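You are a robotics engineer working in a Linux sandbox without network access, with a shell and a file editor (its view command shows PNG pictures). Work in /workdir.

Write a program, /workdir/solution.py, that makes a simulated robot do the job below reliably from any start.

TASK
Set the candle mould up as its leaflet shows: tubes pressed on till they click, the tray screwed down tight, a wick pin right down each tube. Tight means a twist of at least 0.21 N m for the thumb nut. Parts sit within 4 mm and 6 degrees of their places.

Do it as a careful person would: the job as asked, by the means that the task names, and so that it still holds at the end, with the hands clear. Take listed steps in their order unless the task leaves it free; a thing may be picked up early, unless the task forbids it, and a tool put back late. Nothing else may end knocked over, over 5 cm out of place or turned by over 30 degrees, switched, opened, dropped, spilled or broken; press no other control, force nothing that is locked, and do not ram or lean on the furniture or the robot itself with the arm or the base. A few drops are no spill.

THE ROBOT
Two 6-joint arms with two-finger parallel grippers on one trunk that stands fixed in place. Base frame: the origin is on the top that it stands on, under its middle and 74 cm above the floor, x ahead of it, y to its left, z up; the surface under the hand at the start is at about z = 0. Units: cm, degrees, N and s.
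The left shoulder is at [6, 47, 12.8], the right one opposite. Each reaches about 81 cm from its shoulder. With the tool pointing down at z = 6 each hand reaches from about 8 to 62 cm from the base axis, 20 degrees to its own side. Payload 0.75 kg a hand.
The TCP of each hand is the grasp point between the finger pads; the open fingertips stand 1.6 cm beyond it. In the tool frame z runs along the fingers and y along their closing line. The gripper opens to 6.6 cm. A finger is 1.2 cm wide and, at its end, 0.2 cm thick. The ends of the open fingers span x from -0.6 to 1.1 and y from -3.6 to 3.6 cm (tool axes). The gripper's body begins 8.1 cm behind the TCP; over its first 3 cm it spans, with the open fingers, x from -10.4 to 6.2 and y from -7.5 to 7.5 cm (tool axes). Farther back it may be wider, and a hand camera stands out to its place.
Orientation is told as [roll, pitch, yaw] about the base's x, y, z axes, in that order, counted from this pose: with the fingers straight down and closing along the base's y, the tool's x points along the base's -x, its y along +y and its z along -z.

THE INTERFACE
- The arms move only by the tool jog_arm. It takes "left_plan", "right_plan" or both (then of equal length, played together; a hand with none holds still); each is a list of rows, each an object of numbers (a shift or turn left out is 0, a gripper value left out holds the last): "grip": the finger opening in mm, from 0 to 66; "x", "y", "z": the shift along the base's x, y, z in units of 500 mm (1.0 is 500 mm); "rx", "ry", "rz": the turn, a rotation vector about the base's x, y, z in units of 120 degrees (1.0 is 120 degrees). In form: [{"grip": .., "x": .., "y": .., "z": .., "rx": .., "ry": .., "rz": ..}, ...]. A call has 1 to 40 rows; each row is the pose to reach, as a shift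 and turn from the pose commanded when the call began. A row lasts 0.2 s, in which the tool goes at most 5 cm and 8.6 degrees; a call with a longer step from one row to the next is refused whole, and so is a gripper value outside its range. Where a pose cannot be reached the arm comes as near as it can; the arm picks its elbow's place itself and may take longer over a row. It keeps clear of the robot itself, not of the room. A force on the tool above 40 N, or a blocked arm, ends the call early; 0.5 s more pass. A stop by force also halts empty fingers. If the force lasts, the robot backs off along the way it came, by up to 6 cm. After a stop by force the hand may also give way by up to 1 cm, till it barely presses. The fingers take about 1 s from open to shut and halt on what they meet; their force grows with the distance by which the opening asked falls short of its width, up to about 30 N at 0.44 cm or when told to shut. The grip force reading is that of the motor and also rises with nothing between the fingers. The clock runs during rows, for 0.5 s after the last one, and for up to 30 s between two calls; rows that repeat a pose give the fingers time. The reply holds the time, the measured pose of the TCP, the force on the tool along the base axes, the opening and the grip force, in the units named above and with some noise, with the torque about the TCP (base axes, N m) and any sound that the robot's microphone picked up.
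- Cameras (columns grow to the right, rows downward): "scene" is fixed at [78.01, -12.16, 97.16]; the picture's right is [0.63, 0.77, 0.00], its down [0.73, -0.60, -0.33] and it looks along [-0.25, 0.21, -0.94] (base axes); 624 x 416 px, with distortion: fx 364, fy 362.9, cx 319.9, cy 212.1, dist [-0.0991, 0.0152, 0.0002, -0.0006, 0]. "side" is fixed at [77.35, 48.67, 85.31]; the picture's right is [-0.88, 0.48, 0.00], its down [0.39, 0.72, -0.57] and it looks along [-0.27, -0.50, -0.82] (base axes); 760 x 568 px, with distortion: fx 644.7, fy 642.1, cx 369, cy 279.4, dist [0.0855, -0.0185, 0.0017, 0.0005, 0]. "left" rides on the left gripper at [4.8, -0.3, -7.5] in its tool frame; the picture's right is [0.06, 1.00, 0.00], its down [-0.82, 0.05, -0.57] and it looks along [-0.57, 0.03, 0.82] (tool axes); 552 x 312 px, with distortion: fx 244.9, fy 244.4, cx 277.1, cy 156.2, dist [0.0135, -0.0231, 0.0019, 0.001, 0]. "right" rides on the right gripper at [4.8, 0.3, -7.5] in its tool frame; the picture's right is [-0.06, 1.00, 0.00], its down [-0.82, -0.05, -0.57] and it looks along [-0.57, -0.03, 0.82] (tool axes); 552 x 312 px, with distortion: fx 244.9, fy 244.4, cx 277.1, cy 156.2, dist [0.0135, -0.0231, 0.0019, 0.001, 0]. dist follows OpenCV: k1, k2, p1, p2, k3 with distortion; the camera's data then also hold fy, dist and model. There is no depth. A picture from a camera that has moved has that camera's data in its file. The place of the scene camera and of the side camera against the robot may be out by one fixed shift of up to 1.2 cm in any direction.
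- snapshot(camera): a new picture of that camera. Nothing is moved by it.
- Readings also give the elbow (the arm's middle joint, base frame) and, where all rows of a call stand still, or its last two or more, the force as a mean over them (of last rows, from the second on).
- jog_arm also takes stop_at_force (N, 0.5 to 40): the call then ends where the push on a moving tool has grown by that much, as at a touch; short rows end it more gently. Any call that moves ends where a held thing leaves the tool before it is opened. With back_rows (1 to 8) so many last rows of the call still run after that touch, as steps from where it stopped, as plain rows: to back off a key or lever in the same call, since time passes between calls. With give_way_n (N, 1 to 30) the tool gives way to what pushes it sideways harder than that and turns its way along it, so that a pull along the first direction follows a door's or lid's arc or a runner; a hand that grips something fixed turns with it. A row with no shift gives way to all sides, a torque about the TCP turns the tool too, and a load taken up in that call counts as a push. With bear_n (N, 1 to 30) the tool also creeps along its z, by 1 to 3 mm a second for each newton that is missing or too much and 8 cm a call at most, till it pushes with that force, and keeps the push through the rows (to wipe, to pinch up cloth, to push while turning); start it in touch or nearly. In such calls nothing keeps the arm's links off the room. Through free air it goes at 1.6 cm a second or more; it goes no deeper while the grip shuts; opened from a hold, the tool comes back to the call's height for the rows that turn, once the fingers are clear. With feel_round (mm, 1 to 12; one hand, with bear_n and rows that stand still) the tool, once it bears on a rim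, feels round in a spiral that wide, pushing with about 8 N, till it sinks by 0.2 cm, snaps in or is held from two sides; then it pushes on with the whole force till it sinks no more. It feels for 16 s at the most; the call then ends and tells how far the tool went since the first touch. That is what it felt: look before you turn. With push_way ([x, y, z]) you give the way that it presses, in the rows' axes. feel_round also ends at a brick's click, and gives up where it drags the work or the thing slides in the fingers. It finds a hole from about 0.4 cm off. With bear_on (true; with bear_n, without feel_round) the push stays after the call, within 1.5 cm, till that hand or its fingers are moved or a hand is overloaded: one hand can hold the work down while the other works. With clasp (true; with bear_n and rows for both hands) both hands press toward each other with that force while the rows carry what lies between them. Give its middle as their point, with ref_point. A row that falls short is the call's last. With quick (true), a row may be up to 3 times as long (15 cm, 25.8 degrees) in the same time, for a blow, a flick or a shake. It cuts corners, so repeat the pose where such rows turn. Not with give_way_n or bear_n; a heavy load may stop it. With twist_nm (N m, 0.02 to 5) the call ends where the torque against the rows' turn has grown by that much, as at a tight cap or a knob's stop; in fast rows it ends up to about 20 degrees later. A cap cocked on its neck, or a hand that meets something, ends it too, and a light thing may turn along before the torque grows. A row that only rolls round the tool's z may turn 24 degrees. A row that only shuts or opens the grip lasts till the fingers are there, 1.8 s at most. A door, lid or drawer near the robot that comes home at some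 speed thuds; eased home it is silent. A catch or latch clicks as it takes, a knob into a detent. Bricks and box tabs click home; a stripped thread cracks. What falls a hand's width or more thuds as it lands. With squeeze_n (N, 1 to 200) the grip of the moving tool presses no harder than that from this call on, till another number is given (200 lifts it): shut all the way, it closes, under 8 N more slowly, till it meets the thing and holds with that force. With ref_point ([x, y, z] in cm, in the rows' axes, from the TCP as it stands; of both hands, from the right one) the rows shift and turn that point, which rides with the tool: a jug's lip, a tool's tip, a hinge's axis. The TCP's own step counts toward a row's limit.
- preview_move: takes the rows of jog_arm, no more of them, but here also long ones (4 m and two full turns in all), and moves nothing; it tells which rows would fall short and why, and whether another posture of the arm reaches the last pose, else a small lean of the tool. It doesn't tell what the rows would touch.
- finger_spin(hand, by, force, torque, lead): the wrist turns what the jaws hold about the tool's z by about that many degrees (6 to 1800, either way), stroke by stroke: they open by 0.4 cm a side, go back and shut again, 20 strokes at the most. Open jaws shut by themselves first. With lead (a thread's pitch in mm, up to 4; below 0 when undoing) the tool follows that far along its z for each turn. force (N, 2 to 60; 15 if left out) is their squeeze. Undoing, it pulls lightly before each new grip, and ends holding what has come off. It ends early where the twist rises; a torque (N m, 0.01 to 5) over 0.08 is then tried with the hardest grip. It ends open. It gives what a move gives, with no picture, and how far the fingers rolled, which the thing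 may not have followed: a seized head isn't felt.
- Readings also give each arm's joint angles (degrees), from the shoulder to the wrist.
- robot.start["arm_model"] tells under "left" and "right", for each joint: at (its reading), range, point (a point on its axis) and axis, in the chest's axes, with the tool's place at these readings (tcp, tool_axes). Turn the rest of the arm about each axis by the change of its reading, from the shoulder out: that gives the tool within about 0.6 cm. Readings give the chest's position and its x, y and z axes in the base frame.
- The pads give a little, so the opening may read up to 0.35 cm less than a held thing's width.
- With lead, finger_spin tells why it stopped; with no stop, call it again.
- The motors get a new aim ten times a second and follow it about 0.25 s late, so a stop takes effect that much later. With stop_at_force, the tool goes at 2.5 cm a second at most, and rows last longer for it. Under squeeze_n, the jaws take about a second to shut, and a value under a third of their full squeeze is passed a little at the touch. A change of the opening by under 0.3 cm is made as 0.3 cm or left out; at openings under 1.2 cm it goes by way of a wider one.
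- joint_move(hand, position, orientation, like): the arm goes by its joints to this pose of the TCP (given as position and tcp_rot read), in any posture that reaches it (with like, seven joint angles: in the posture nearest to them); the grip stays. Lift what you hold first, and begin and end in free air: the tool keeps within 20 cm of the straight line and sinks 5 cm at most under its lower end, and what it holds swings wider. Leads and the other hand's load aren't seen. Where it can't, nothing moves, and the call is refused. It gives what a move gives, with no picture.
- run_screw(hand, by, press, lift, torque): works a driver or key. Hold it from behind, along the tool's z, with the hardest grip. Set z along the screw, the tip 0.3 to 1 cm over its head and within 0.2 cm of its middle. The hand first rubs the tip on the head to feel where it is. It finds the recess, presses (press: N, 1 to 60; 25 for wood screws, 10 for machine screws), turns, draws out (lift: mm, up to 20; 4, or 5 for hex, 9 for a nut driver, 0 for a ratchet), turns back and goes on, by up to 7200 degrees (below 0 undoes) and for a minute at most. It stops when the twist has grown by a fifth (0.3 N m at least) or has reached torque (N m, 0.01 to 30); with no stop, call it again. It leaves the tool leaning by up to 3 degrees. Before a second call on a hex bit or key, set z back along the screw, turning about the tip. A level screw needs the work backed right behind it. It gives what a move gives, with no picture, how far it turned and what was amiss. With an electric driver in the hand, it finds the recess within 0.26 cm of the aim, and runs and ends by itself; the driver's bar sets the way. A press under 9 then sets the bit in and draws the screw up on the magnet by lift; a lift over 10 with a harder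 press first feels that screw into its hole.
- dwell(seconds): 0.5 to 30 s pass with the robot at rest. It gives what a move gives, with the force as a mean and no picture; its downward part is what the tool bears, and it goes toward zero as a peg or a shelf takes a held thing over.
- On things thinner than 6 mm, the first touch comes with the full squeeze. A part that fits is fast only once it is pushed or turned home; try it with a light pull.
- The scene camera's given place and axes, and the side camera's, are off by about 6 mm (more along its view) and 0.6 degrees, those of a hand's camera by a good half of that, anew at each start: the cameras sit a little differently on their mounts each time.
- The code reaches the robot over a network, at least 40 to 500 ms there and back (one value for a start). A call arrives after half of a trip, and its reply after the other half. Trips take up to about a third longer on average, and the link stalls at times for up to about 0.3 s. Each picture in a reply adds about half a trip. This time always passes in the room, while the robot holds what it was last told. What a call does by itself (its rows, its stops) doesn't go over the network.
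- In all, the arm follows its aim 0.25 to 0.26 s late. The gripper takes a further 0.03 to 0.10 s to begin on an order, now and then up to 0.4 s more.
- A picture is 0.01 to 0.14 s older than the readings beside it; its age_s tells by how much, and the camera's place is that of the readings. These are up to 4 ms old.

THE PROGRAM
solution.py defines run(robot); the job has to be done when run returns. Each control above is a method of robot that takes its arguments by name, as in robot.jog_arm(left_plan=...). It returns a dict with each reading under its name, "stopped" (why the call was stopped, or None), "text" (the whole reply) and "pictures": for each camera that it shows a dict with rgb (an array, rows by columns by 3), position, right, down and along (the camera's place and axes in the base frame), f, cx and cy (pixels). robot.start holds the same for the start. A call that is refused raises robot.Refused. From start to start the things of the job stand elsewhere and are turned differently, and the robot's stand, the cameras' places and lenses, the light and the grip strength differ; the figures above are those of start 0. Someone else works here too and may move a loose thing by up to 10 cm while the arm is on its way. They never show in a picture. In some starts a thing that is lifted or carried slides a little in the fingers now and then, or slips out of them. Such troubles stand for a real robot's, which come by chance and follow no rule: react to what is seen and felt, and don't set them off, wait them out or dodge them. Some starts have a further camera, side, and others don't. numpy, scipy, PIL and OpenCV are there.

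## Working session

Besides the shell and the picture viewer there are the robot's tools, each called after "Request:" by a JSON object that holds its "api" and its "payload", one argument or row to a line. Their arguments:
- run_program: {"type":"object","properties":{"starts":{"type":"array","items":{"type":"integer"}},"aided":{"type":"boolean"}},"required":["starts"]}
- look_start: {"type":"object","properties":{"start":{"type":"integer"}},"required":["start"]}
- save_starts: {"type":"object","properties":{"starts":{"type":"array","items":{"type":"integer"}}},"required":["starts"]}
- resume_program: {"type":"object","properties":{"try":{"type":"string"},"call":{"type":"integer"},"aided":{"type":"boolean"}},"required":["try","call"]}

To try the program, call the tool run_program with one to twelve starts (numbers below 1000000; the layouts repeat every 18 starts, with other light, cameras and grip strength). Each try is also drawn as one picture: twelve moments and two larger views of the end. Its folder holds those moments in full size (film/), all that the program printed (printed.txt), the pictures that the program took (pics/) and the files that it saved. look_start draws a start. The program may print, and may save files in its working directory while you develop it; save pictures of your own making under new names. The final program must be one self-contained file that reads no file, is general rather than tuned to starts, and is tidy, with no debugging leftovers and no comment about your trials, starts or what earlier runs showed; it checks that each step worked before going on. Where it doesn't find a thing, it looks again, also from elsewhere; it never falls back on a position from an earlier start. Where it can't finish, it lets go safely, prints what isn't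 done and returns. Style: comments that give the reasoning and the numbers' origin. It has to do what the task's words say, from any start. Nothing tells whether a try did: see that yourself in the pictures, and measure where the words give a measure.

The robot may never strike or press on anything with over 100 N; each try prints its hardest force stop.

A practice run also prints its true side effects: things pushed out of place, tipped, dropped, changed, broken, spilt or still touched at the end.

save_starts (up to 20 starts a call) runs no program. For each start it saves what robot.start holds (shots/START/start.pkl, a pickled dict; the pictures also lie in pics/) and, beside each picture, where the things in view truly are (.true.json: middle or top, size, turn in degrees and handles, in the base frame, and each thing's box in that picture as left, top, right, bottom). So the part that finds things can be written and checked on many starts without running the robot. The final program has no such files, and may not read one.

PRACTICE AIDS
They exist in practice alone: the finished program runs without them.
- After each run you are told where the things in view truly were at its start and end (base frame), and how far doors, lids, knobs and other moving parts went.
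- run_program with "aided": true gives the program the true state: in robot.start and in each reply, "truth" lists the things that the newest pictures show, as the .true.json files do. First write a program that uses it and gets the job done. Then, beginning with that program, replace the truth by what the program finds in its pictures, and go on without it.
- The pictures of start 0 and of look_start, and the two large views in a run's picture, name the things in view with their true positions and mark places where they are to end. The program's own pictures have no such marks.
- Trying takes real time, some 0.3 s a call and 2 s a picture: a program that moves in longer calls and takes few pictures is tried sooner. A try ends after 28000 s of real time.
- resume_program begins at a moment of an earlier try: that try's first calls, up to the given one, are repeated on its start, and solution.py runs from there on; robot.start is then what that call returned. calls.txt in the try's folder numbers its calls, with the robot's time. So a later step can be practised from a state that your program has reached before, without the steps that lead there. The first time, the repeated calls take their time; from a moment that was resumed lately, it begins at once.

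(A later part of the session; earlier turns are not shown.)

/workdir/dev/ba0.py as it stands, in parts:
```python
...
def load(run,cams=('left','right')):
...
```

```bash
cd /workdir; cat src/b_shapes.py; cat dev/probe_core.py
```

```text
# ---------------------------------------------------------------------------------------------
# Shapes: boxes and upright cylinders. They serve three ends: the edges that a picture should
# show, what hides them, and what the arms have to keep clear of.
# ---------------------------------------------------------------------------------------------
class Shape:
    STEP = 0.4  # between the points along an edge: 3 to 10 pixels in a hand camera

    def __init__(self):
        self.points, self.steps = np.zeros((0, 3)), np.zeros((0, 3))
        self.boxes, self.cylinders, self.outlined = [], [], []

    def _add(self, points, steps):
        self.points, self.steps = np.vstack([self.points, points]), np.vstack([self.steps, steps])

    def line(self, a, b, step=STEP):
        a, b = np.array(a, float), np.array(b, float)
        n = max(1, round(norm(b - a) / step))
        self._add(a + (np.arange(n)[:, None] + 0.5) / n * (b - a), np.tile((b - a) / n, (n, 1)))

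    def ring(self, x, y, z, radius):
        n = max(10, round(2 * math.pi * radius / 0.3))
        a = np.arange(n) * 2 * math.pi / n
        out = np.c_[np.cos(a), np.sin(a), 0 * a] * radius
        self._add(out + (x, y, z), np.cross(UP, out) * 2 * math.pi / n)

    def outline(self, x0, x1, y0, y1, z):
        corners = [(x0, y0, z), (x1, y0, z), (x1, y1, z), (x0, y1, z)]
        for a, b in zip(corners, corners[1:] + corners[:1]):
            self.line(a, b)

    def box(self, low, high, edges=True):
        self.boxes.append((np.array(low, float), np.array(high, float)))
        if edges:
            for z in (low[2], high[2]):
                self.outline(low[0], high[0], low[1], high[1], z)
            for x, y in itertools.product((low[0], high[0]), (low[1], high[1])):
                self.line((x, y, low[2]), (x, y, high[2]))

    def cylinder(self, x, y, z0, z1, radius, top_radius=None, rims=(True, True)):
        top_radius = top_radius or radius
        self.cylinders.append((x, y, z0, z1, min(radius, top_radius)))
        self.outlined.append((x, y, z0, z1, radius, top_radius))
        for wanted, z, r in zip(rims, (z0, z1), (radius, top_radius)):
            if wanted:
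                self.ring(x, y, z, r)

    def edges(self, eye):
        """Points on the edges and the steps along them; a cylinder's outline follows the eye."""
        points, steps = [self.points], [self.steps]
        for x, y, z0, z1, r0, r1 in self.outlined:
            toward = math.atan2(eye[1] - y, eye[0] - x)
            aside = math.acos(r0 / max(r0, math.hypot(eye[0] - x, eye[1] - y)))
            n = max(2, round((z1 - z0) / 0.3))
            t = (np.arange(n) + 0.5) / n
            r = r0 + (r1 - r0) * t
            for a in (toward + aside, toward - aside):
                points.append(np.c_[x + r * math.cos(a), y + r * math.sin(a), z0 + (z1 - z0) * t])
                steps.append(np.tile(UP * (z1 - z0) / n, (n, 1)))
        return np.vstack(points), np.vstack(steps)

    def hides(self, points, eye, grow):
        """Which points lie behind the shape, grown by `grow`, as seen from the eye."""
        d = eye - points
        d[np.abs(d) < 1e-9] = 1e-9
        hidden = np.zeros(len(points), bool)
        for low, high in self.boxes:
            a, b = (low - grow - points) / d, (high + grow - points) / d
            hidden |= np.minimum(a, b).max(1).clip(0) < np.maximum(a, b).min(1).clip(None, 1)
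        flat = (d[:, :2] ** 2).sum(1)
        for x, y, z0, z1, r in self.cylinders:
            o = points[:, :2] - (x, y)
            middle = -(o * d[:, :2]).sum(1) / flat
            half = np.sqrt((middle ** 2 - ((o * o).sum(1) - (r + grow) ** 2) / flat).clip(0))
            a, b = (z0 - grow - points[:, 2]) / d[:, 2], (z1 + grow - points[:, 2]) / d[:, 2]
            hidden |= (np.maximum(middle - half, np.minimum(a, b)).clip(0)
                       < np.minimum(middle + half, np.maximum(a, b)).clip(None, 1))
        return hidden

    def distance(self, points):
        """From each point to the shape; below 0 inside."""
        best = np.full(len(points), np.inf)
        gaps = [np.abs(points - (low + high) / 2) - (high - low) / 2 for low, high in self.boxes]
        gaps += [np.c_[np.hypot(points[:, 0] - x, points[:, 1] - y) - r,
                       np.abs(points[:, 2] - (z0 + z1) / 2) - (z1 - z0) / 2]
                 for x, y, z0, z1, r in self.cylinders]
        for gap in gaps:
            outside = np.sqrt((gap.clip(0) ** 2).sum(1))
            best = np.minimum(best, outside + gap.max(1).clip(None, 0))
        return best

    def balls(self):
        """The shape as rows of x, y, z, radius, for when it is carried."""
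        rows = [np.c_[self.points[::3], np.full(len(self.points[::3]), 0.05)]]
        for x, y, z0, z1, r in self.cylinders:
            rows += [[x, y, z, r] for z in np.arange(z0 + r, z1 - r, max(r, 0.8))]
        return np.vstack(rows)

    def bounds(self):
        """The middle and radius of a ball that holds the shape."""
        ends = [c for box in self.boxes for c in box]
        for x, y, z0, z1, r in self.cylinders:
            ends += [(x - r, y - r, z0), (x + r, y + r, z1)]
        low, high = np.min(ends or self.points, 0), np.max(ends or self.points, 0)
        return (low + high) / 2, norm(high - low) / 2


# The parts' sizes, measured by fitting these shapes to close pictures from the hand cameras.
# Long parts lie along their x; z is up and starts at the underside, but at a tube's middle.
PLATE_TOP, PLUG_TOP, POST_TOP, STUD_TOP = 1.4, 2.5, 11.0, 13.1
POST_X, STUD_RADIUS = 13.1, 0.39
SEATS = ((-7.86, "slim"), (-2.83, "stout"), (2.83, "stout"), (7.86, "slim"))
TUBE_RADIUS = {"slim": 1.4, "stout": 2.05}
TUBE_LENGTH, TUBE_WALL = 9.5, 0.22
TRAY_FLOOR, TRAY_HEIGHT, TRAY_WIDTH = 0.12, 1.6, 5.4
NUT_RADIUS, NUT_HEIGHT = 1.5, 1.6
PIN_LENGTH, PIN_HEAD, PIN_HEAD_RADIUS = 11.9, 2.1, 0.64
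BOARD_TOP, PEG_TOP, BLOCK_TOP = 0.9, 2.5, 5.4
PEGS = ((4.5, -4.5, "stout"), (-4.5, 4.5, "stout"), (4.5, 4.5, "slim"), (-4.5, -4.5, "slim"))
PIN_HOLES = [(x, 4.5) for x in (-6.6, -2.2, 2.2, 6.6)]
LEAFLET_LEAN, LEAFLET_WIDTH, LEAFLET_HEIGHT = 36.0, 42.0, 32.8


def foot_shape():
    s = Shape()
    s.box((-14.5, -3.5, 0), (14.5, 3.5, PLATE_TOP))
    for x in (-POST_X, POST_X):
        s.cylinder(x, 0, PLATE_TOP, POST_TOP, 0.7)
        s.cylinder(x, 0, POST_TOP, STUD_TOP, STUD_RADIUS, rims=(False, True))
    for x, kind in SEATS:
        s.cylinder(x, 0, PLATE_TOP, PLUG_TOP, TUBE_RADIUS[kind] - 0.3, TUBE_RADIUS[kind] - 0.42)
    return s


def tube_shape(kind):
    s = Shape()
    s.cylinder(0, 0, -TUBE_LENGTH / 2, TUBE_LENGTH / 2, TUBE_RADIUS[kind])
    for z in (-TUBE_LENGTH / 2, TUBE_LENGTH / 2):
        s.ring(0, 0, z, TUBE_RADIUS[kind] - TUBE_WALL)
    return s


def tray_shape():
    s, w = Shape(), TRAY_WIDTH / 2
    s.box((-14.6, -w, 0), (14.6, w, TRAY_FLOOR), edges=False)
    s.outline(-14.6, 14.6, -w, w, TRAY_FLOOR / 2)
    s.outline(-10.03, 10.03, 0.04 - w, w - 0.04, TRAY_HEIGHT)
    for side in (-1, 1):
        s.box((-10.07, side * (w - 0.06) - 0.06, 0), (10.07, side * (w - 0.06) + 0.06, TRAY_HEIGHT), False)
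        s.box((side * 10.01 - 0.06, -w, 0), (side * 10.01 + 0.06, w, TRAY_HEIGHT), False)
        s.ring(side * POST_X, 0, TRAY_FLOOR, 0.48)
        for x, kind in SEATS:
            y, radius = (1.19, 0.6) if kind == "stout" else (0.81, 0.3)
            s.ring(x, side * y, TRAY_FLOOR, radius)
    for x, _ in SEATS:
        s.ring(x, 0, TRAY_FLOOR, 0.2)
    return s


def nut_shape():
    s = Shape()
    s.cylinder(0, 0, -NUT_HEIGHT / 2, NUT_HEIGHT / 2, NUT_RADIUS)
    for z in (-NUT_HEIGHT / 2, NUT_HEIGHT / 2):
        s.ring(0, 0, z, 0.4)
    return s


def pin_shape():
    s = Shape()
    s.cylinder(0, 0, 0, PIN_LENGTH - PIN_HEAD, 0.15, rims=(False, False))
    s.cylinder(0, 0, PIN_LENGTH - PIN_HEAD, PIN_LENGTH, PIN_HEAD_RADIUS)
    return s


def tube_board_shape():
    s = Shape()
    s.box((-8.5, -8.5, 0), (8.5, 8.5, BOARD_TOP))
    for x, y, kind in PEGS:
        s.cylinder(x, y, BOARD_TOP, PEG_TOP, TUBE_RADIUS[kind] - 0.4)
    return s


def pin_board_shape():
    s = Shape()
    s.box((-9, -8, 0), (9, 8, BOARD_TOP))
    s.box((-8.4, 3, BOARD_TOP), (8.4, 6, BLOCK_TOP))
    return s


def leaflet_shape():
    """The sheet in its own x-z plane, its lower edge on x; the prop lies behind it, at +y."""
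    s, w = Shape(), LEAFLET_WIDTH / 2
    s.box((-w, 0, 0), (w, 0.3, LEAFLET_HEIGHT), edges=False)
    corners = [(-w, 0, 0), (w, 0, 0), (w, 0, LEAFLET_HEIGHT), (-w, 0, LEAFLET_HEIGHT)]
    for a, b in zip(corners, corners[1:] + corners[:1]):
        s.line(a, b, step=1)
    return s


# The hand as balls (x, y, z, radius) in the tool's frame, from the sizes given for the gripper
# and from side views of it. A finger's y counts outward from its gripping face.
FINGER_BALLS = np.array(
    [(x, 0.15, 1.45, 0.15) for x in (-0.45, 0.25, 0.95)]
    + [(x, 0.3, 0.6, 0.3) for x in (-0.3, 0.4, 1.1)]
    + [(-0.1, 0.55, -0.6, 0.5), (1.2, 0.55, -0.6, 0.5), (-0.4, 0.95, -2, 0.8), (1.3, 0.95, -2, 0.8),
       (-0.7, 1.45, -3.7, 1.2), (1.5, 1.45, -3.7, 1.2), (-1.1, 1.9, -5.8, 1.6), (1.5, 1.9, -5.8, 1.6)])
BODY_BALLS = np.array(
    [(x, y, -9.1, 1.4) for x in (-1, 1) for y in np.linspace(-6.4, 6.4, 7)]  # the rail
    + [(x, y, z, 1.8) for x, z in ((-8.9, -11.1), (-6.8, -12.1)) for y in (-1.1, 1.1)]  # housing
    + [(4.8, 0, -8.9, 1.5), (-4, 0, -13, 1.6)]  # the camera; the housing's bracket
    + [(-0.5, 0, -12.5, 3.3), (0, 0, -16, 3.4), (0, 0, -20, 3.8)])  # motor and wrist


def hand_balls(opening):
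    finger = FINGER_BALLS + (0, opening / 2, 0, 0)
    return np.vstack([finger, finger * (1, -1, 1, 1), BODY_BALLS])
import numpy as np, pickle, time, os, math
from scipy.spatial.transform import Rotation as Rot
DOWN=np.diag([-1.,1,-1])
SIDE={'left':-1.,'right':1.}
def Rx(a): c,s=math.cos(math.radians(a)),math.sin(math.radians(a)); return np.array([[1,0,0],[0,c,-s],[0,s,c]])
def Ry(a): c,s=math.cos(math.radians(a)),math.sin(math.radians(a)); return np.array([[c,0,s],[0,1,0],[-s,0,c]])
def Rz(a): c,s=math.cos(math.radians(a)),math.sin(math.radians(a)); return np.array([[c,-s,0],[s,c,0],[0,0,1]])
def T(R=None,p=(0,0,0)):
    M=np.eye(4); M[:3,3]=p
    if R is not None: M[:3,:3]=R
    return M
def rpy2R(o): return Rz(o[2])@Ry(o[1])@Rx(o[0])@DOWN
def R2rpy(R): return Rot.from_matrix(R@DOWN).as_euler('xyz',degrees=True)
def fk(h,q):
    s=SIDE[h]; S=np.array([6,-47*s,12.8])
    R=Rz(s*q[0])@Ry(q[1]); E=S+R@[5.955,0,30]
    R=R@Ry(q[2]); W=E+R@[0,0,30]
    R=R@Rz(s*q[3])@Ry(q[4])@Rz(s*q[5])
    return T(R,W+R[:,2]*19.97)
def ik(h,M,flip=False):
    s=SIDE[h]; W=M[:3,3]-M[:3,2]*19.97-[6,-47*s,12.8]
    a=math.degrees(math.atan2(W[1],W[0])); r=math.hypot(W[0],W[1]); d=math.hypot(r,W[2])
    L=math.hypot(5.955,30); b=math.degrees(math.atan2(5.955,30))
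    c=(d*d-L*L-900)/(60*L)
    if abs(c)>1: return None
    e=math.acos(c)
    q2=math.degrees(math.atan2(r,W[2])-math.atan2(30*math.sin(e),L+30*c))-b; q3=math.degrees(e)+b
    N=(Rz(a)@Ry(q2+q3)).T@M[:3,:3]
    q5=math.degrees(math.acos(np.clip(N[2,2],-1,1))); q4=math.degrees(math.atan2(N[1,2],N[0,2])); q6=math.degrees(math.atan2(N[2,1],-N[2,0]))
    if flip: q5=-q5; q4=(q4+360)%360-180; q6=(q6+360)%360-180
    return np.array([s*a,q2,q3,s*q4,q5,s*q6])
def tool(az,tilt,roll=0):
    """fingers lean out by tilt toward azimuth az, rolled about their own axis"""
    return Rz(az)@Ry(-tilt)@DOWN@Rz(roll)
class Bot:
    def __init__(s,robot):
        s.r=robot; s.last=robot.start; s.log=[('start',{},robot.start,0)]
        s.cmd={h:s.pose(h) for h in SIDE}
    def pose(s,h): return T(rpy2R(s.last[h+'_tcp_rot']),s.last[h+'_position'])
    def call(s,name,**k):
        t=time.time(); r=getattr(s.r,name)(**k)
        s.log.append((name,k,r,time.time()-t,{h:s.cmd[h].copy() for h in SIDE}))
        if 'left_position' in r: s.last=r
        return r
    def jm(s,h,M,like=None):
        k={} if like is None else {'like':[float(x) for x in np.insert(like,2,0)]}
        try:
            s.cmd[h],old=M.copy(),s.cmd[h]
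            return s.call('joint_move',hand=h,position=[float(x) for x in M[:3,3]],orientation=[float(x) for x in R2rpy(M[:3,:3])],**k)
        except s.r.Refused as e:
            s.cmd[h]=old; print('refused',h,M[:3,3],e)
    def rows(s,h,Ms,grip=None):
        A=s.cmd[h]; out=[]
        for M in Ms:
            d=(M[:3,3]-A[:3,3])/50; w=Rot.from_matrix(M[:3,:3]@A[:3,:3].T).as_rotvec(degrees=True)/120
            row=dict(zip(('x','y','z','rx','ry','rz'),map(float,(*d,*w))))
            if grip is not None: row['grip']=grip
            out.append(row)
        return out
    def line(s,A,B,step=3,turn=7):
        w=Rot.from_matrix(B[:3,:3]@A[:3,:3].T).as_rotvec()
        n=max(1,int(np.ceil(max(np.linalg.norm(B[:3,3]-A[:3,3])/step,np.degrees(np.linalg.norm(w))/turn))))
        return [T(Rot.from_rotvec(w*i/n).as_matrix()@A[:3,:3],A[:3,3]+(B[:3,3]-A[:3,3])*i/n) for i in range(1,n+1)]
    def play(s,h,Ms,grip=None,**k):
        for i in range(0,len(Ms),40):
            part=Ms[i:i+40]; rows=s.rows(h,part,grip); s.cmd[h]=part[-1].copy()
            r=s.call('jog_arm',**{h+'_plan':rows},**k)
            if r['stopped']: print('stopped',r['stopped']); break
        return r
    def go(s,h,M,step=3,turn=7,hold=0,grip=None,**k):
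        return s.play(h,s.line(s.cmd[h],M,step,turn)+[M]*hold,grip,**k)
    def snap(s,c): return s.call('snapshot',camera=c)
    def save(s): pickle.dump(s.log,open('log.pkl','wb'))
np.set_printoptions(precision=2,suppress=True,linewidth=150)
```

```bash
cd /workdir; cat dev/vis0.py; cat dev/ba0.py; cat dev/t3.py; cat dev/show.py dev/crop.py; cat solution.py | tail -40
```

```text
import numpy as np, cv2, math
from probe_core import *
def inv(M): return T(M[:3,:3].T,-M[:3,:3].T@M[:3,3])
def xf(M,P): return P@M[:3,:3].T+M[:3,3]
def exp6(v): return T(Rot.from_rotvec(v[3:]).as_matrix(),v[:3])
class View:
    def __init__(s,pic):
        s.rgb=pic['rgb']; s.img=cv2.GaussianBlur(pic['rgb'].astype(np.float32),(0,0),0.6)
        R=Rot.from_matrix(np.array([pic['right'],pic['down'],pic['along']]).T).as_matrix()
        s.given=T(R,pic['position']); s.pose=s.given.copy()
        s.f=np.array([pic['f'],pic.get('fy',pic['f'])]); s.c=np.array([pic['cx'],pic['cy']]); s.k=pic.get('dist',np.zeros(5))
        s.mask=None
    def pix(s,C):
        z=np.maximum(C[...,2],0.3); x=np.clip(C[...,0]/z,-1.6,1.6); y=np.clip(C[...,1]/z,-1.6,1.6); r=x*x+y*y; k=s.k
        g=1+r*(k[0]+r*(k[1]+r*k[4]))
        return np.stack([x*g+2*k[2]*x*y+k[3]*(r+2*x*x),y*g+k[2]*(r+2*y*y)+2*k[3]*x*y],-1)*s.f+s.c
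    def project(s,P): return s.pix(xf(inv(s.pose),np.asarray(P,float)))
    def rays(s,uv):
        K=np.array([[s.f[0],0,s.c[0]],[0,s.f[1],s.c[1]],[0,0,1]])
        n=cv2.undistortPoints(np.asarray(uv,float).reshape(-1,1,2),K,np.asarray(s.k,float)).reshape(-1,2)
        return np.c_[n,np.ones(len(n))]@s.pose[:3,:3].T
    def onz(s,uv,z):
        d=s.rays(uv); return s.pose[:3,3]+d*((z-s.pose[2,3])/d[:,2])[:,None]
class Shape:
    def __init__(s): s.P=np.zeros((0,3)); s.D=np.zeros((0,3)); s.sils=[]; s.boxes=[]; s.cyls=[]
    def add(s,P,D): s.P=np.vstack([s.P,P]); s.D=np.vstack([s.D,D])
    def seg(s,a,b,n):
        a,b=np.array(a,float),np.array(b,float); t=(np.arange(n)+.5)/n
        s.add(a+t[:,None]*(b-a),np.tile((b-a)/n,(n,1)))
    def ring(s,c,r,n):
        a=np.arange(n)*2*np.pi/n; u=np.c_[np.cos(a),np.sin(a),0*a]
        s.add(np.array(c)+r*u,np.c_[-u[:,1],u[:,0],0*a]*r*2*np.pi/n)
    def box(s,lo,hi,n,bottom=True):
        s.boxes.append((np.array(lo,float),np.array(hi,float))); E=np.array([lo,hi],float)
        for ax in range(3):
            o=[i for i in range(3) if i!=ax]
            for i in (0,1):
                for j in (0,1):
                    if not n[ax] or (ax<2 and j==0 and not bottom): continue
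                    a=E[0].copy(); a[o[0]]=E[i,o[0]]; a[o[1]]=E[j,o[1]]; b=a.copy(); b[ax]=E[1,ax]
                    s.seg(a,b,n[ax])
    def cyl(s,x,y,z0,z1,r,nr,nl,r1=None,bottom=True,top=True):
        r1=r if r1 is None else r1
        s.cyls.append((x,y,z0,z1,min(r,r1)))
        if bottom: s.ring((x,y,z0),r,nr)
        if top: s.ring((x,y,z1),r1,nr)
        if nl: s.sils.append((x,y,z0,z1,r,r1,nl))
    def edges(s,eye):
        P,D=[s.P],[s.D]
        for x,y,z0,z1,r0,r1,n in s.sils:
            d=math.hypot(eye[0]-x,eye[1]-y); a=math.atan2(eye[1]-y,eye[0]-x); b=math.acos(min(1,r0/max(d,1e-6))); t=(np.arange(n)+.5)/n
            for g in (a+b,a-b):
                r=r0+(r1-r0)*t
                P.append(np.c_[x+r*math.cos(g),y+r*math.sin(g),z0+(z1-z0)*t]); D.append(np.tile([0,0,(z1-z0)/n],(n,1)))
        return np.vstack(P),np.vstack(D)
    def hides(s,P,eye,m):
        d=eye-P; d=np.where(np.abs(d)<1e-9,1e-9,d); out=np.zeros(len(P),bool)
        for lo,hi in s.boxes:
            a,b=(lo-m-P)/d,(hi+m-P)/d
            out|=np.maximum(np.minimum(a,b).max(1),0)<np.minimum(np.maximum(a,b).min(1),1)
        for x,y,z0,z1,r in s.cyls:
            o=P[:,:2]-(x,y); A=(d[:,:2]**2).sum(1); B=(o*d[:,:2]).sum(1)/A; Q=B*B-((o*o).sum(1)-(r+m)**2)/A; q=np.sqrt(np.maximum(Q,0))
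            a,b=(z0-m-P[:,2])/d[:,2],(z1+m-P[:,2])/d[:,2]
            out|=(Q>0)&(np.maximum(np.maximum(-B-q,np.minimum(a,b)),0)<np.minimum(np.minimum(-B+q,np.maximum(a,b)),1))
        return out
def profiles(v,uv,nrm,W):
    s=np.arange(-W-1,W+1.01,0.5); tan=nrm[:,::-1]*[1,-1]; acc=0
    for t in (-1,0,1):
        g=(uv+t*tan)[:,None,:]+s[None,:,None]*nrm[:,None,:]
        acc=acc+cv2.remap(v.img,g[...,0].astype(np.float32),g[...,1].astype(np.float32),cv2.INTER_CUBIC,borderMode=cv2.BORDER_REPLICATE)/3
    g=np.linalg.norm(acc[:,2:]-acc[:,:-2],axis=2); lum=cv2.blur(acc.mean(2),(9,1))[:,1:-1]
    return s[1:-1],g,g/(lum+25)
def peaks(v,uv,nrm,W,K=4):
    s,g,st=profiles(v,uv,nrm,W)
    a,b,c=g[:,:-2],g[:,1:-1],g[:,2:]; pk=(b>a)&(b>=c)
    pos=s[1:-1]+0.25*(a-c)/np.minimum(a-2*b+c,-1e-6)*pk; w=np.where(pk,st[:,1:-1],0)
    i=np.argsort(-w,1)[:,:K]
    return np.take_along_axis(pos,i,1),np.take_along_axis(w,i,1)
def foot_shape(d):
    s=Shape(); s.box((-d['L'],-d['W'],0),(d['L'],d['W'],d['H']),(60,15,3))
    for g in (-1,1):
        s.cyl(g*d['px'],0,d['H'],d['ph'],d['pr'],16,20); s.cyl(g*d['px'],0,d['ph'],d['sh'],d['sr'],12,6,bottom=False)
        for x,r,r1,fr in ((d['x1'],d['r1'],d['t1'],d['f1']),(d['x2'],d['r2'],d['t2'],d['f2'])):
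            s.cyl(g*x,0,d['H'],d['gh'],r,24,2,r1); s.ring((g*x,0,d['gh']),fr,12)
    return s
FOOT=dict(L=14.5,W=3.5,H=1.2,px=12.4,ph=10.7,pr=.65,sh=13.1,sr=.4,x1=2.5,r1=1.8,t1=1.8,f1=.7,x2=7.2,r2=1.15,t2=1.15,f2=.7,gh=2.2)
def tray_shape(d):
    s=Shape(); s.box((-d['L'],-d['W'],0),(d['L'],d['W'],d['t']),(60,12,0),bottom=False)
    for g in (-1,1):
        s.box((-d['l'],min(g*d['W'],g*d['w']),d['t']),(d['l'],max(g*d['W'],g*d['w']),d['H']),(40,0,3),bottom=False)
        s.box((min(g*d['l'],g*d['li']),-d['w'],d['t']),(max(g*d['l'],g*d['li']),d['w'],d['H']),(0,10,0))
        s.ring((g*d['px'],0,d['t']),d['pr'],16)
        for x,y,r in ((d['x1'],d['y1'],d['r1']),(d['x2'],d['y2'],d['r2'])):
            s.ring((g*x,0,d['t']),d['wr'],8)
            for e in (-1,1): s.ring((g*x,e*y,d['t']),r,14)
    return s
TRAY=dict(L=14.6,W=2.7,w=2.5,t=.2,l=10,li=9.8,H=1.6,px=12.4,pr=.48,x1=2.5,y1=1.05,r1=.6,x2=7.2,y2=.7,r2=.32,wr=.2)
def pinboard_shape(d):
    s=Shape(); s.box((-d['L'],-d['W'],0),(d['L'],d['W'],d['H']),(36,32,2))
    s.box((-d['l'],d['y0'],d['H']),(d['l'],d['y1'],d['h']),(36,6,8))
    for k in (-1.5,-.5,.5,1.5):
        s.cyl(k*d['dx'],d['y'],d['h'],d['z1'],d['r'],8,12,bottom=False,top=False); s.cyl(k*d['dx'],d['y'],d['z1'],d['z2'],d['R'],16,5)
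    return s
PINB=dict(L=9,W=8,H=.9,l=8.4,y0=3,y1=6,h=5.4,dx=4.4,y=4.55,z1=10.6,z2=12.8,r=.15,R=.65)
def tubeboard_shape(d):
    s=Shape(); s.box((-d['L'],-d['L'],0),(d['L'],d['L'],d['H']),(34,34,2))
    for x,y,r in ((1,-1,d['r1']),(-1,1,d['r1']),(1,1,d['r2']),(-1,-1,d['r2'])): s.cyl(x*d['x'],y*d['y'],d['H'],d['h'],r,20,3)
    return s
TUBEB=dict(L=8.5,H=.9,x=4.5,y=4.5,h=2.5,r1=1.7,r2=1.05)
def draw(v,items,scale=2,col=(0,255,0)):
    im=cv2.resize(v.rgb[...,::-1],None,fx=scale,fy=scale,interpolation=cv2.INTER_CUBIC)
    for sh,M in items:
        eye=xf(inv(M),v.pose[:3,3]); P,D=sh.edges(eye); ok=~sh.hides(P,eye,-0.02)
        for u in v.project(xf(M,P[ok])): cv2.circle(im,tuple(int(round(x)) for x in (u+.5)*scale-.5),1,col,-1)
    return im
from vis0 import *; from show import sheet
import scipy.sparse as sp
MOUNT={h:T(Rot.from_matrix(np.array([[.06*g,1,0],[-.82,.05*g,-.57],[-.57,.03*g,.82]]).T).as_matrix(),[4.8,-.3*g,-7.5]) for h,g in (('left',1),('right',-1))}
def finger_mask(v,h,op,grow=7):
    m=np.zeros(v.rgb.shape[:2],np.uint8)
    for g in (-1,1):
        P=np.array([[1.25,0,1.6],[.4,0,1.35],[-2.6,.3,-6],[-2.6,9,-6],[2.9,9,-4.6],[2.9,.6,-4.6],[2.7,2.9,-4.0]],float); P[:,1]=g*(P[:,1]+op/2)
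        uv=v.pix(xf(inv(MOUNT[h]),P))
        cv2.fillPoly(m,[cv2.convexHull(uv[[0,1,2,5,6]].astype(np.int32))],1); cv2.fillPoly(m,[cv2.convexHull(uv[2:6].astype(np.int32))],1)
    return cv2.dilate(m,np.ones((2*grow+1,)*2,np.uint8))>0
def load(run,cams=('left','right')):
    L=pickle.load(open(f'/workdir/runs/{run}/log.pkl','rb')); out=[]; last=L[0][2]
    for l in L:
        if 'left_position' in l[2]: last=l[2]
        if l[0]=='snapshot':
            c=l[1]['camera']
            if c in cams:
                v=View(l[2]['pictures'][c]); v.cam=c; v.read=last
                if c in SIDE: v.mask=finger_mask(v,c,last[c+'_opening'])
                out.append(v)
    return L,out
def samples(v,objs,k,sh):
    M=objs[k]['M']; eye=xf(inv(M),v.pose[:3,3]); P,D=sh.edges(eye); W=xf(M,P)
    C=xf(inv(v.pose),W); uv=v.pix(C); d=v.project(xf(M,P+D*.01))-uv; ln=np.linalg.norm(d,axis=1)*100
    H,Wd=v.rgb.shape[:2]
    ok=(C[:,2]>2)&(uv[:,0]>4)&(uv[:,0]<Wd-5)&(uv[:,1]>4)&(uv[:,1]<H-5)&(ln>.2)&(np.abs(C[:,0])<1.5*C[:,2])
    if v.mask is not None: ok[ok]=~v.mask[uv[ok,1].astype(int),uv[ok,0].astype(int)]
    ok&=~sh.hides(P,eye,-0.02)
    for j,o in enumerate(objs):
        if j!=k and ok.any(): ok[ok]=~o['sh'].hides(xf(inv(o['M']),W[ok]),xf(inv(o['M']),v.pose[:3,3]),0.1)
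    i=np.nonzero(ok)[0]
    return i,uv[i],d[i,::-1]*[1,-1]/(ln[i,None]/100),np.minimum(ln[i]/3,1),eye
def coarse(v,objs,R=24):
    S=[samples(v,objs,k,o['sh']) for k,o in enumerate(objs) if o.get('use',1) and v.i in o.get('views',[v.i])]
    uv=np.vstack([s[1] for s in S]); n=np.vstack([s[2] for s in S]); w=np.concatenate([s[3] for s in S])
    if len(uv)<10: return
    s,g,st=profiles(v,uv,n,R*1.5); st=np.minimum(st,.15); st=cv2.GaussianBlur(st,(0,0),sigmaX=2.5,sigmaY=.01)
    best=None
    for rot in (-3,-2,-1,0,1,2,3):
        a=np.arange(-R,R+1,1.5); du,dv=[x.ravel() for x in np.meshgrid(a,a)]
        r=np.radians(rot)*((uv-v.c)[:,::-1]*[-1,1]*n).sum(1)
        o=n[:,:1]*du+n[:,1:]*dv+r[:,None]; sc=(np.take_along_axis(st,np.clip(((o-s[0])*2+.5).astype(int),0,len(s)-1),1)*w[:,None]).sum(0)
        j=sc.argmax()
        if best is None or sc[j]>best[0]: best=(sc[j],du[j],dv[j],rot)
    v.pose=v.pose@exp6(np.array([0,0,0,best[2]/v.f[1],-best[1]/v.f[0],-np.radians(best[3])]))
def ba(V,objs,sig,free_dims=(),campr=(1,.06)):
    cols={}; n=0
    for v in V: cols[id(v)]=n; n+=6
    for k,o in enumerate(objs): cols[k]=n; n+=6
    for key in free_dims: cols[key]=n; n+=1
    H=np.zeros((n,n)); b=np.zeros(n); stats=[]
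    pert={(nm,d):o['fn']({**o['d'],d:o['d'][d]+.01}) for o in objs for nm,d in free_dims if nm==o['name']}
    for v in V:
        tot=0;good=0
        for k,o in enumerate(objs):
            if not o.get('use',1) or v.i not in o.get('views',[v.i]): continue
            i,uv,nr,w,eye=samples(v,objs,k,o['sh'])
            if len(i)<5: continue
            pos,st=peaks(v,uv,nr,max(3,int(sig*2.5)))
            lik=np.minimum(st,.2)*np.exp(-.5*(pos/sig)**2); j=lik.argmax(1); r=pos[np.arange(len(j)),j]; l=lik.max(1)
            tot+=w.sum(); good+=(w*((np.abs(r)<1)&(l>.02))).sum()
            w=w*l/(l+.04)*l/(lik.sum(1)+1e-9)/(1+(r/sig)**2)/.25
            P=o['sh'].edges(eye)[0][i]; W=xf(o['M'],P); C=xf(inv(v.pose),W)
            G=np.stack([((v.pix(C+e*1e-3)-uv)*nr).sum(1)*1e3 for e in np.eye(3)],1); Gw=G@v.pose[:3,:3].T; Go=Gw@o['M'][:3,:3]
            J=[-G,-np.cross(C,G),Go,np.cross(P,Go)]; ix=list(range(cols[id(v)],cols[id(v)]+6))+list(range(cols[k],cols[k]+6))
            for key in free_dims:
                if key[0]==o['name']: J.append((((pert[key].edges(eye)[0][i]-P)*Go).sum(1)*100)[:,None]); ix.append(cols[key])
            J=np.hstack(J); H[np.ix_(ix,ix)]+=J.T@(J*w[:,None]); b[ix]+=J.T@(w*r)
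        stats.append(good/max(tot,1)); v.tot=tot
    def prior(c,E,s):
        e=np.r_[E[:3,3],Rot.from_matrix(E[:3,:3]).as_rotvec()]; w=1/np.array(s)**2
        H[range(c,c+6),range(c,c+6)]+=w; b[c:c+6]+=w*e
    for v in V: prior(cols[id(v)],inv(v.pose)@v.given,[campr[0]]*3+[campr[1]]*3)
    for k,o in enumerate(objs): prior(cols[k],inv(o['M'])@o['M0'],o['s'])
    for key in free_dims: H[cols[key],cols[key]]+=25
    x=np.linalg.solve(H,b); Cv=np.linalg.inv(H)
    for v in V: c=cols[id(v)]; v.pose=v.pose@exp6(x[c:c+6]); v.cov=Cv[c:c+6,c:c+6]
    for k,o in enumerate(objs): o['M']=o['M']@exp6(x[cols[k]:cols[k]+6])
    for nm,d in free_dims: next(o for o in objs if o['name']==nm)['d'][d]+=x[cols[(nm,d)]]
    for o in objs: o['sh']=o['fn'](o['d'])
    return np.array(stats)
def obj(name,fn,d,M,s=(.04,.04,1e-3,1e-4,1e-4,.005),**k): return dict(name=name,fn=fn,d=d,sh=fn(d),M=M,M0=M.copy(),s=s,**k)
def tube_shape(d):
    s=Shape(); s.cyl(0,0,-4.75,4.75,d['r'],32,20)
    for z in (-4.75,4.75): s.ring((0,0,z),d['ri'],32)
    return s
if __name__=='__main__':
    L,V=load('003_start0')
    for i,v in enumerate(V): v.i=i
    FOOT.update(px=12.6,x1=2.6,x2=7.6,r1=1.65,t1=1.65,r2=1.,t2=1.,gh=2.1); TRAY.update(px=12.6,x1=2.6,x2=7.6); TUBEB.update(r1=1.55,r2=.9)
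    objs=[obj('foot',foot_shape,FOOT,T(Rz(88),(41.3,5.1,0))),obj('tray',tray_shape,TRAY,T(Rz(81),(55.4,4.7,0)),views=range(5)),obj('tray',tray_shape,TRAY,T(Rz(79),(56.2,3.6,0)),views=range(5,20)),
      obj('pinb',pinboard_shape,PINB,T(Rz(76),(47.2,32.6,0))),obj('tubeb',tubeboard_shape,TUBEB,T(Rz(99),(50.5,-21.9,0)))]
    for o in objs[1:3]: o['sh'].boxes=o['sh'].boxes
    import vis0
    for v in V: coarse(v,[o for o in objs if v.i in o.get('views',[v.i])])
    def step(sig,fd=()):
        out=[]
        return ba(V,objs,sig,fd)
    _s=samples
    def samples(v,objs,k,sh):
        sub=[o for o in objs if v.i in o.get('views',[v.i])]
        return _s(v,sub,[id(o) for o in sub].index(id(objs[k])),sh)
    for sig in (4,4,3,3): print(step(sig))
    fd=[('foot',k) for k in FOOT if k not in('L','W')]+[('tray',k) for k in TRAY if k not in('L',)]+[('pinb',k) for k in PINB if k not in('L','dx')]+[('tubeb',k) for k in TUBEB if k not in('L',)]
    for sig in (3,3,3,2,2,2,1.5,1.5,1,1,1,1): st=step(sig,fd)
    print(st)
    for d in (FOOT,TRAY,PINB,TUBEB): print({k:round(float(x),2) for k,x in d.items()})
    for v in V: print(v.cam,v.pose[:3,3]-v.given[:3,3],Rot.from_matrix(v.pose[:3,:3]@v.given[:3,:3].T).as_rotvec(degrees=True),np.sqrt(np.diag(v.cov))[:3])
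    sheet([draw(V[i],[(o['sh'],o['M']) for o in objs if i in o.get('views',[i])]) for i in (1,2,4,7,10,14,16,17)],2,'../view/a.png',0.8)
from ba0 import *
FOOT.update(H=1.4,px=13.1,ph=11.05,pr=.7,sh=13.1,sr=.39,x1=2.83,x2=7.86,r1=1.75,t1=1.63,r2=1.1,t2=.98,gh=2.5,f1=.72,f2=.72)
PINB.update(y=4.6,R=.63,z1=10.75); TRAY.update(px=13.1,x1=2.83,x2=7.86,y1=1.19,y2=.81,r1=.6,r2=.3)
def truth_objs(r):
    o=[]
    for t in r['truth']:
        M=T(Rz(t['yaw']),t['centre'][:2]+[0])
        if 'foot' in t['name']: o.append(obj('foot',foot_shape,FOOT,M))
        if 'pin board' in t['name']: o.append(obj('pinb',pinboard_shape,PINB,M))
        if 'tray' in t['name']: o.append(obj('tray',tray_shape,TRAY,M))
    return o
if __name__=='__main__':
  for run in ('005_start0','005_start11'):
    L,V=load(run); objs=truth_objs(L[0][2]); h='left'
    for i,v in enumerate(V): v.i=i
    cmds=[l[4][h] for l in L if l[0]=='snapshot']
    coarse(V[0],objs)
    for sig in (4,3,2,1.5,1,1): ba(V[:1],objs,sig)
    for o in objs: o['M0']=o['M']; o['s']=(1e-4,)*6
    for a,v in zip(V,V[1:]):
        v.pose=a.pose@inv(a.given)@v.given
        for sig in (3,2,1.5,1,1): ba([v],objs,sig)
    out=[]
    for v,c in zip(V,cmds):
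        r=v.read; Mr=T(rpy2R(r[h+'_tcp_rot']),r[h+'_position'])
        m=inv(fk(h,ik(h,T(rpy2R(V[0].read[h+'_tcp_rot']),V[0].read[h+'_position']))))@V[0].given
        out.append((ik(h,c),ik(h,v.given@inv(m)),ik(h,v.pose@inv(m)),np.array(r[h+'_joint angles'])[[0,1,3,4,5,6]]))
    pickle.dump(out,open(f'{run}.pkl','wb'))
    out=np.array(out); print(run,'true-read',out[0,2]-out[0,1],'read-cmd',out[0,1]-out[0,0],'fk',out[0,1]-out[0,3])
    for j in range(6):
        s=out[1+15*j:16+15*j]; print(j,'cmd ',s[:,0,j]-out[0,0,j]); print('  read',s[:,1,j]-out[0,0,j]); print('  t-r ',s[:,2,j]-s[:,1,j])
    print(out[-5:,1]-out[-5:,0])
import cv2,numpy as np,sys,glob
def sheet(ims,cols,out,scale=1,labels=None):
    ims=[cv2.resize(i,None,fx=scale,fy=scale,interpolation=cv2.INTER_CUBIC if scale>=1 else cv2.INTER_AREA) for i in ims]
    h=max(i.shape[0] for i in ims);w=max(i.shape[1] for i in ims)
    rows=(len(ims)+cols-1)//cols
    S=np.zeros((rows*h,cols*w,3),np.uint8)
    for k,i in enumerate(ims):
        y,x=k//cols*h,k%cols*w
        S[y:y+i.shape[0],x:x+i.shape[1]]=i
        if labels: cv2.putText(S,str(labels[k]),(x+4,y+16),0,0.5,(0,255,0),1)
    cv2.imwrite(out,S)
if __name__=='__main__':
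    cols=int(sys.argv[1]);scale=float(sys.argv[2]);fs=sys.argv[3:]
    sheet([cv2.imread(f) for f in fs],cols,'/workdir/view/a.png',scale,[f.split('/')[-1][:-4] for f in fs])
import cv2,sys
sys.path.insert(0,'/workdir/dev')
from show import sheet
# usage: cols scale file:x,y,w,h ...
cols=int(sys.argv[1]);sc=float(sys.argv[2]);ims=[];lab=[]
for a in sys.argv[3:]:
    f,b=a.split(':');x,y,w,h=map(int,b.split(','))
    ims.append(cv2.imread(f)[y:y+h,x:x+w]);lab.append(f.split('/')[-1][:-4]+' '+b)
sheet(ims,cols,'/workdir/view/a.png',sc,lab)
            out.append(row)
        return out
    def line(s,A,B,step=3,turn=7):
        w=Rot.from_matrix(B[:3,:3]@A[:3,:3].T).as_rotvec()
        n=max(1,int(np.ceil(max(np.linalg.norm(B[:3,3]-A[:3,3])/step,np.degrees(np.linalg.norm(w))/turn))))
        return [T(Rot.from_rotvec(w*i/n).as_matrix()@A[:3,:3],A[:3,3]+(B[:3,3]-A[:3,3])*i/n) for i in range(1,n+1)]
    def play(s,h,Ms,grip=None,**k):
        for i in range(0,len(Ms),40):
            part=Ms[i:i+40]; rows=s.rows(h,part,grip); s.cmd[h]=part[-1].copy()
            r=s.call('jog_arm',**{h+'_plan':rows},**k)
            if r['stopped']: print('stopped',r['stopped']); break
        return r
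    def go(s,h,M,step=3,turn=7,hold=0,grip=None,**k):
        return s.play(h,s.line(s.cmd[h],M,step,turn)+[M]*hold,grip,**k)
    def snap(s,c): return s.call('snapshot',camera=c)
    def save(s): pickle.dump(s.log,open('log.pkl','wb'))
np.set_printoptions(precision=2,suppress=True,linewidth=150)
def run(robot):
    b=Bot(robot)
    try:
        h='left'
        b.go(h,T(tool(0,0),[38,30,28]))
        M=T(tool(-30,50,0),[50,15,26]); q0=ik(h,M); print(q0)
        b.jm(h,M,q0)
        def show(tag):
            e=b.pose(h); out.append((tag,b.cmd[h].copy(),e,b.last[h+'_contact_force'],b.last['time']))
        out=[]
        show('jm')
        for k in range(5): b.play(h,[M]); show('zero')
        for ax in range(3):
            for k in list(range(1,16))+list(range(14,-1,-1)):
                N=M.copy(); N[ax,3]+=.05*k; b.play(h,[N]); show('ax%d'%ax)
        for j in (0,1,2):
            for k in list(range(1,16))+list(range(14,-1,-1)):
                q=q0.copy(); q[j]+=(.05,.15,.1)[j]*k; b.play(h,[fk(h,q)]); show('j%d'%j)
        for k in range(6):
            N=M.copy(); N[:3,3]+=[1,1,1]; b.play(h,[N,M,M]); show('back')
        for k in range(4): b.jm(h,M,q0); show('jm')
        pickle.dump(out,open('out.pkl','wb'))
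    finally: b.save()
```

View /workdir/start0/pics/000_scene.png

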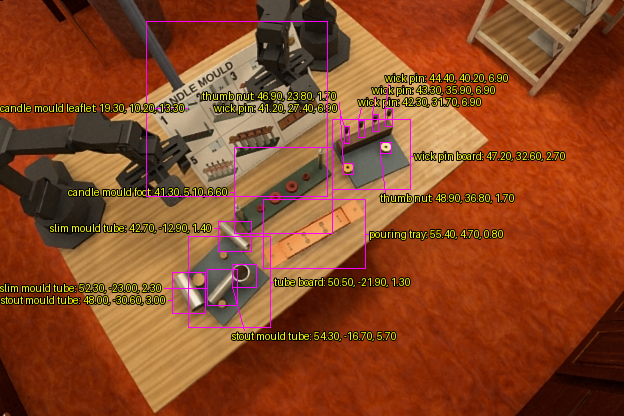

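View /workdir/start0/pics/000_side.png

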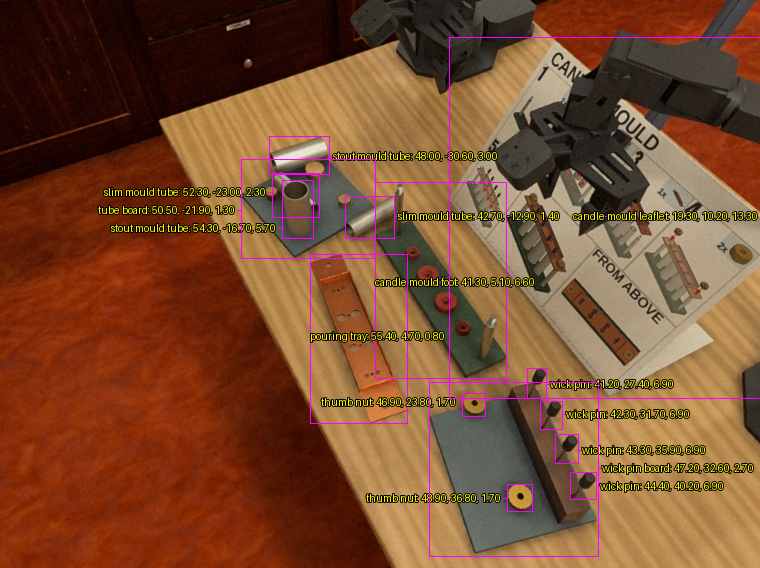

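```bash
cd /workdir/dev; python3 - <<'E'
import pickle,json,glob,numpy as np
L=pickle.load(open('../runs/003_start0/log.pkl','rb'))
seen=set()
for l in L:
    if l[0] not in seen or l[2].get('stopped'):
        seen.add(l[0]); print('==',l[0],l[2].get('stopped')); print(l[2]['text'][:900])
p=[l for l in L if l[0]=='snapshot'][0][2]['pictures']
for c,v in p.items(): print({k:x for k,x in v.items() if k!='rgb'})
for s in range(18):
    t=json.load(open(glob.glob(f'../shots/{s}/pics/*scene*.true.json')[0]))
    t=t if isinstance(t,list) else t.get('things',t)
    print(s,[(x['centre'],x['yaw']) for x in t if 'foot' in x['name'] or 'leaflet' in x['name']])
E
```

```text
== start None
time: 0.0
left_position: [31.93, 15.4, 26.16]
left_tcp_rot: [0.6, 0.3, 0.0]
left_contact_force: [0.1, 1.0, 0.9]
left_ft_torque: [-0.03, -0.05, 0.0]
left_opening: 6.61
left_gripper_force: 0.1
left_joint angles: [50.7, 10.9, 0.0, 69.5, -0.1, 100.3, 50.6]
left_elbow: [13.31, 38.09, 41.11]
right_position: [31.48, -16.22, 24.03]
right_tcp_rot: [-0.6, 0.4, 0.1]
right_contact_force: [-0.5, -0.1, 0.0]
right_ft_torque: [-0.03, 0.04, 0.03]
right_opening: 6.61
right_gripper_force: 0.1
right_joint angles: [50.4, 8.4, 0.0, 77.0, 0.0, 95.3, 50.3]
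right_elbow: [12.6, -39.12, 41.61]
chest position: [-0.0, -0.0, 12.79]
chest axes: [[1.0, 0.0, 0.0], [0.0, 1.0, 0.0], [0.0, 0.0, 1.0]]
== jog_arm None
time: 2.4
left_position: [31.94, 15.42, 26.18]
left_tcp_rot: [0.7, 0.3, 0.0]
left_contact_force: [-2.6, 5.7, -5.0]
left_ft_torque: [-0.4, -0.15, -0.04]
left_opening: 6.61
left_gripper_force: 0.1
left_joint angles: [50.7, 10.9, 0.0, 69.4, -0.2, 100.4, 50.6]
left_elbow: [13.31, 38.09, 41.11]
right_position: [35.57, -39.87, 24.82]
right_tcp_rot: [0.4, 0.7, -0.2]
right_contact_force: [14.3, 3.6, 4.6]
right_ft_torque: [0.03, -0.37, -0.08]
right_opening: 6.61
right_gripper_force: 0.1
right_joint angles: [13.2, -10.0, 0.0, 97.3, 0.5, 93.3, 13.4]
right_elbow: [6.6, -46.9, 43.4]
right joints allow a turn about the tool's z of: [160.0, -180.0]
chest position: [-0.0, -0.0, 12.79]
chest axes: [[1.0, 0.0, 0.0], [0.0, 1.0, 0.0], [0.0, 0.0, 1.0]]
== snapshot None
taken
{'position': array([29.32, 24.04, 26.25]), 'right': array([ 0.6608,  0.7503, -0.0189]), 'down': array([ 0.6305, -0.5413,  0.5563]), 'along': array([ 0.4072, -0.3795, -0.8308]), 'f': 244.9, 'cx': 277.1, 'cy': 156.2, 'fy': 244.4, 'dist': array([ 0.0135, -0.0231,  0.0019,  0.001 ,  0.    ]), 'model': 'radial', 'age_s': 0.016}
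0 [([41.3, 5.1, 6.6], 88.0), ([19.3, 10.2, 13.3], 90.0)]
1 [([44.1, 5.7, 6.6], 87.0), ([22.6, 10.7, 13.3], 98.0)]
2 [([43.6, -0.3, 6.6], 82.0), ([22.5, -5.3, 13.3], 95.0)]
3 [([35.0, 4.8, 6.6], 95.0), ([17.0, 4.9, 13.3], 87.0)]
4 [([45.3, 5.4, 6.6], 83.0), ([26.5, 10.7, 13.3], 92.0)]
5 [([49.2, 1.4, 6.6], 112.0), ([28.4, -1.9, 13.3], 88.0)]
6 [([44.8, 6.0, 6.6], 83.0), ([24.2, 4.9, 13.3], 94.0)]
7 [([46.0, -0.7, 6.6], 90.0), ([24.9, -0.5, 13.3], 96.0)]
8 [([54.7, 1.1, 6.6], 90.0), ([27.7, 0.4, 13.3], 102.0)]
9 [([43.4, 5.7, 6.6], 75.0), ([21.9, 4.3, 13.3], 81.0)]
10 [([44.7, -0.6, 6.6], 87.0), ([24.5, 4.4, 13.3], 100.0)]
11 [([43.6, 5.5, 6.6], 81.0), ([23.6, 3.4, 13.3], 94.0)]
12 [([44.8, 0.1, 6.6], 74.0), ([22.5, -5.1, 13.3], 84.0)]
13 [([46.9, 5.3, 6.6], 90.0), ([26.8, 9.3, 13.3], 92.0)]
14 [([44.4, 6.8, 6.6], -91.0), ([22.7, 0.3, 13.3], 106.0)]
15 [([43.6, 6.9, 6.6], 113.0), ([23.1, 10.5, 13.3], 91.0)]
16 [([44.8, 5.1, 6.6], 90.0), ([23.0, 10.7, 13.3], 83.0)]
17 [([44.4, -3.4, 6.6], 90.0), ([26.1, -1.4, 13.3], 98.0)]
```

```bash
cd /workdir; ls runs/003_start0/pics | head -30; python3 dev/show.py 3 1 $(ls runs/003_start0/pics/*.png | sed -n '6p;8p;11p;14p;17p;20p')
```

```text
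000_left.json
000_left.png
000_right.json
000_right.png
000_scene.json
000_scene.png
000_side.json
000_side.png
005_left.json
005_left.png
007_left.json
007_left.png
010_left.json
010_left.png
012_left.json
012_left.png
014_left.json
014_left.png
017_left.json
017_left.png
020_left.json
020_left.png
022_left.json
022_left.png
025_left.json
025_left.png
027_left.json
027_left.png
030_left.json
030_left.png
```

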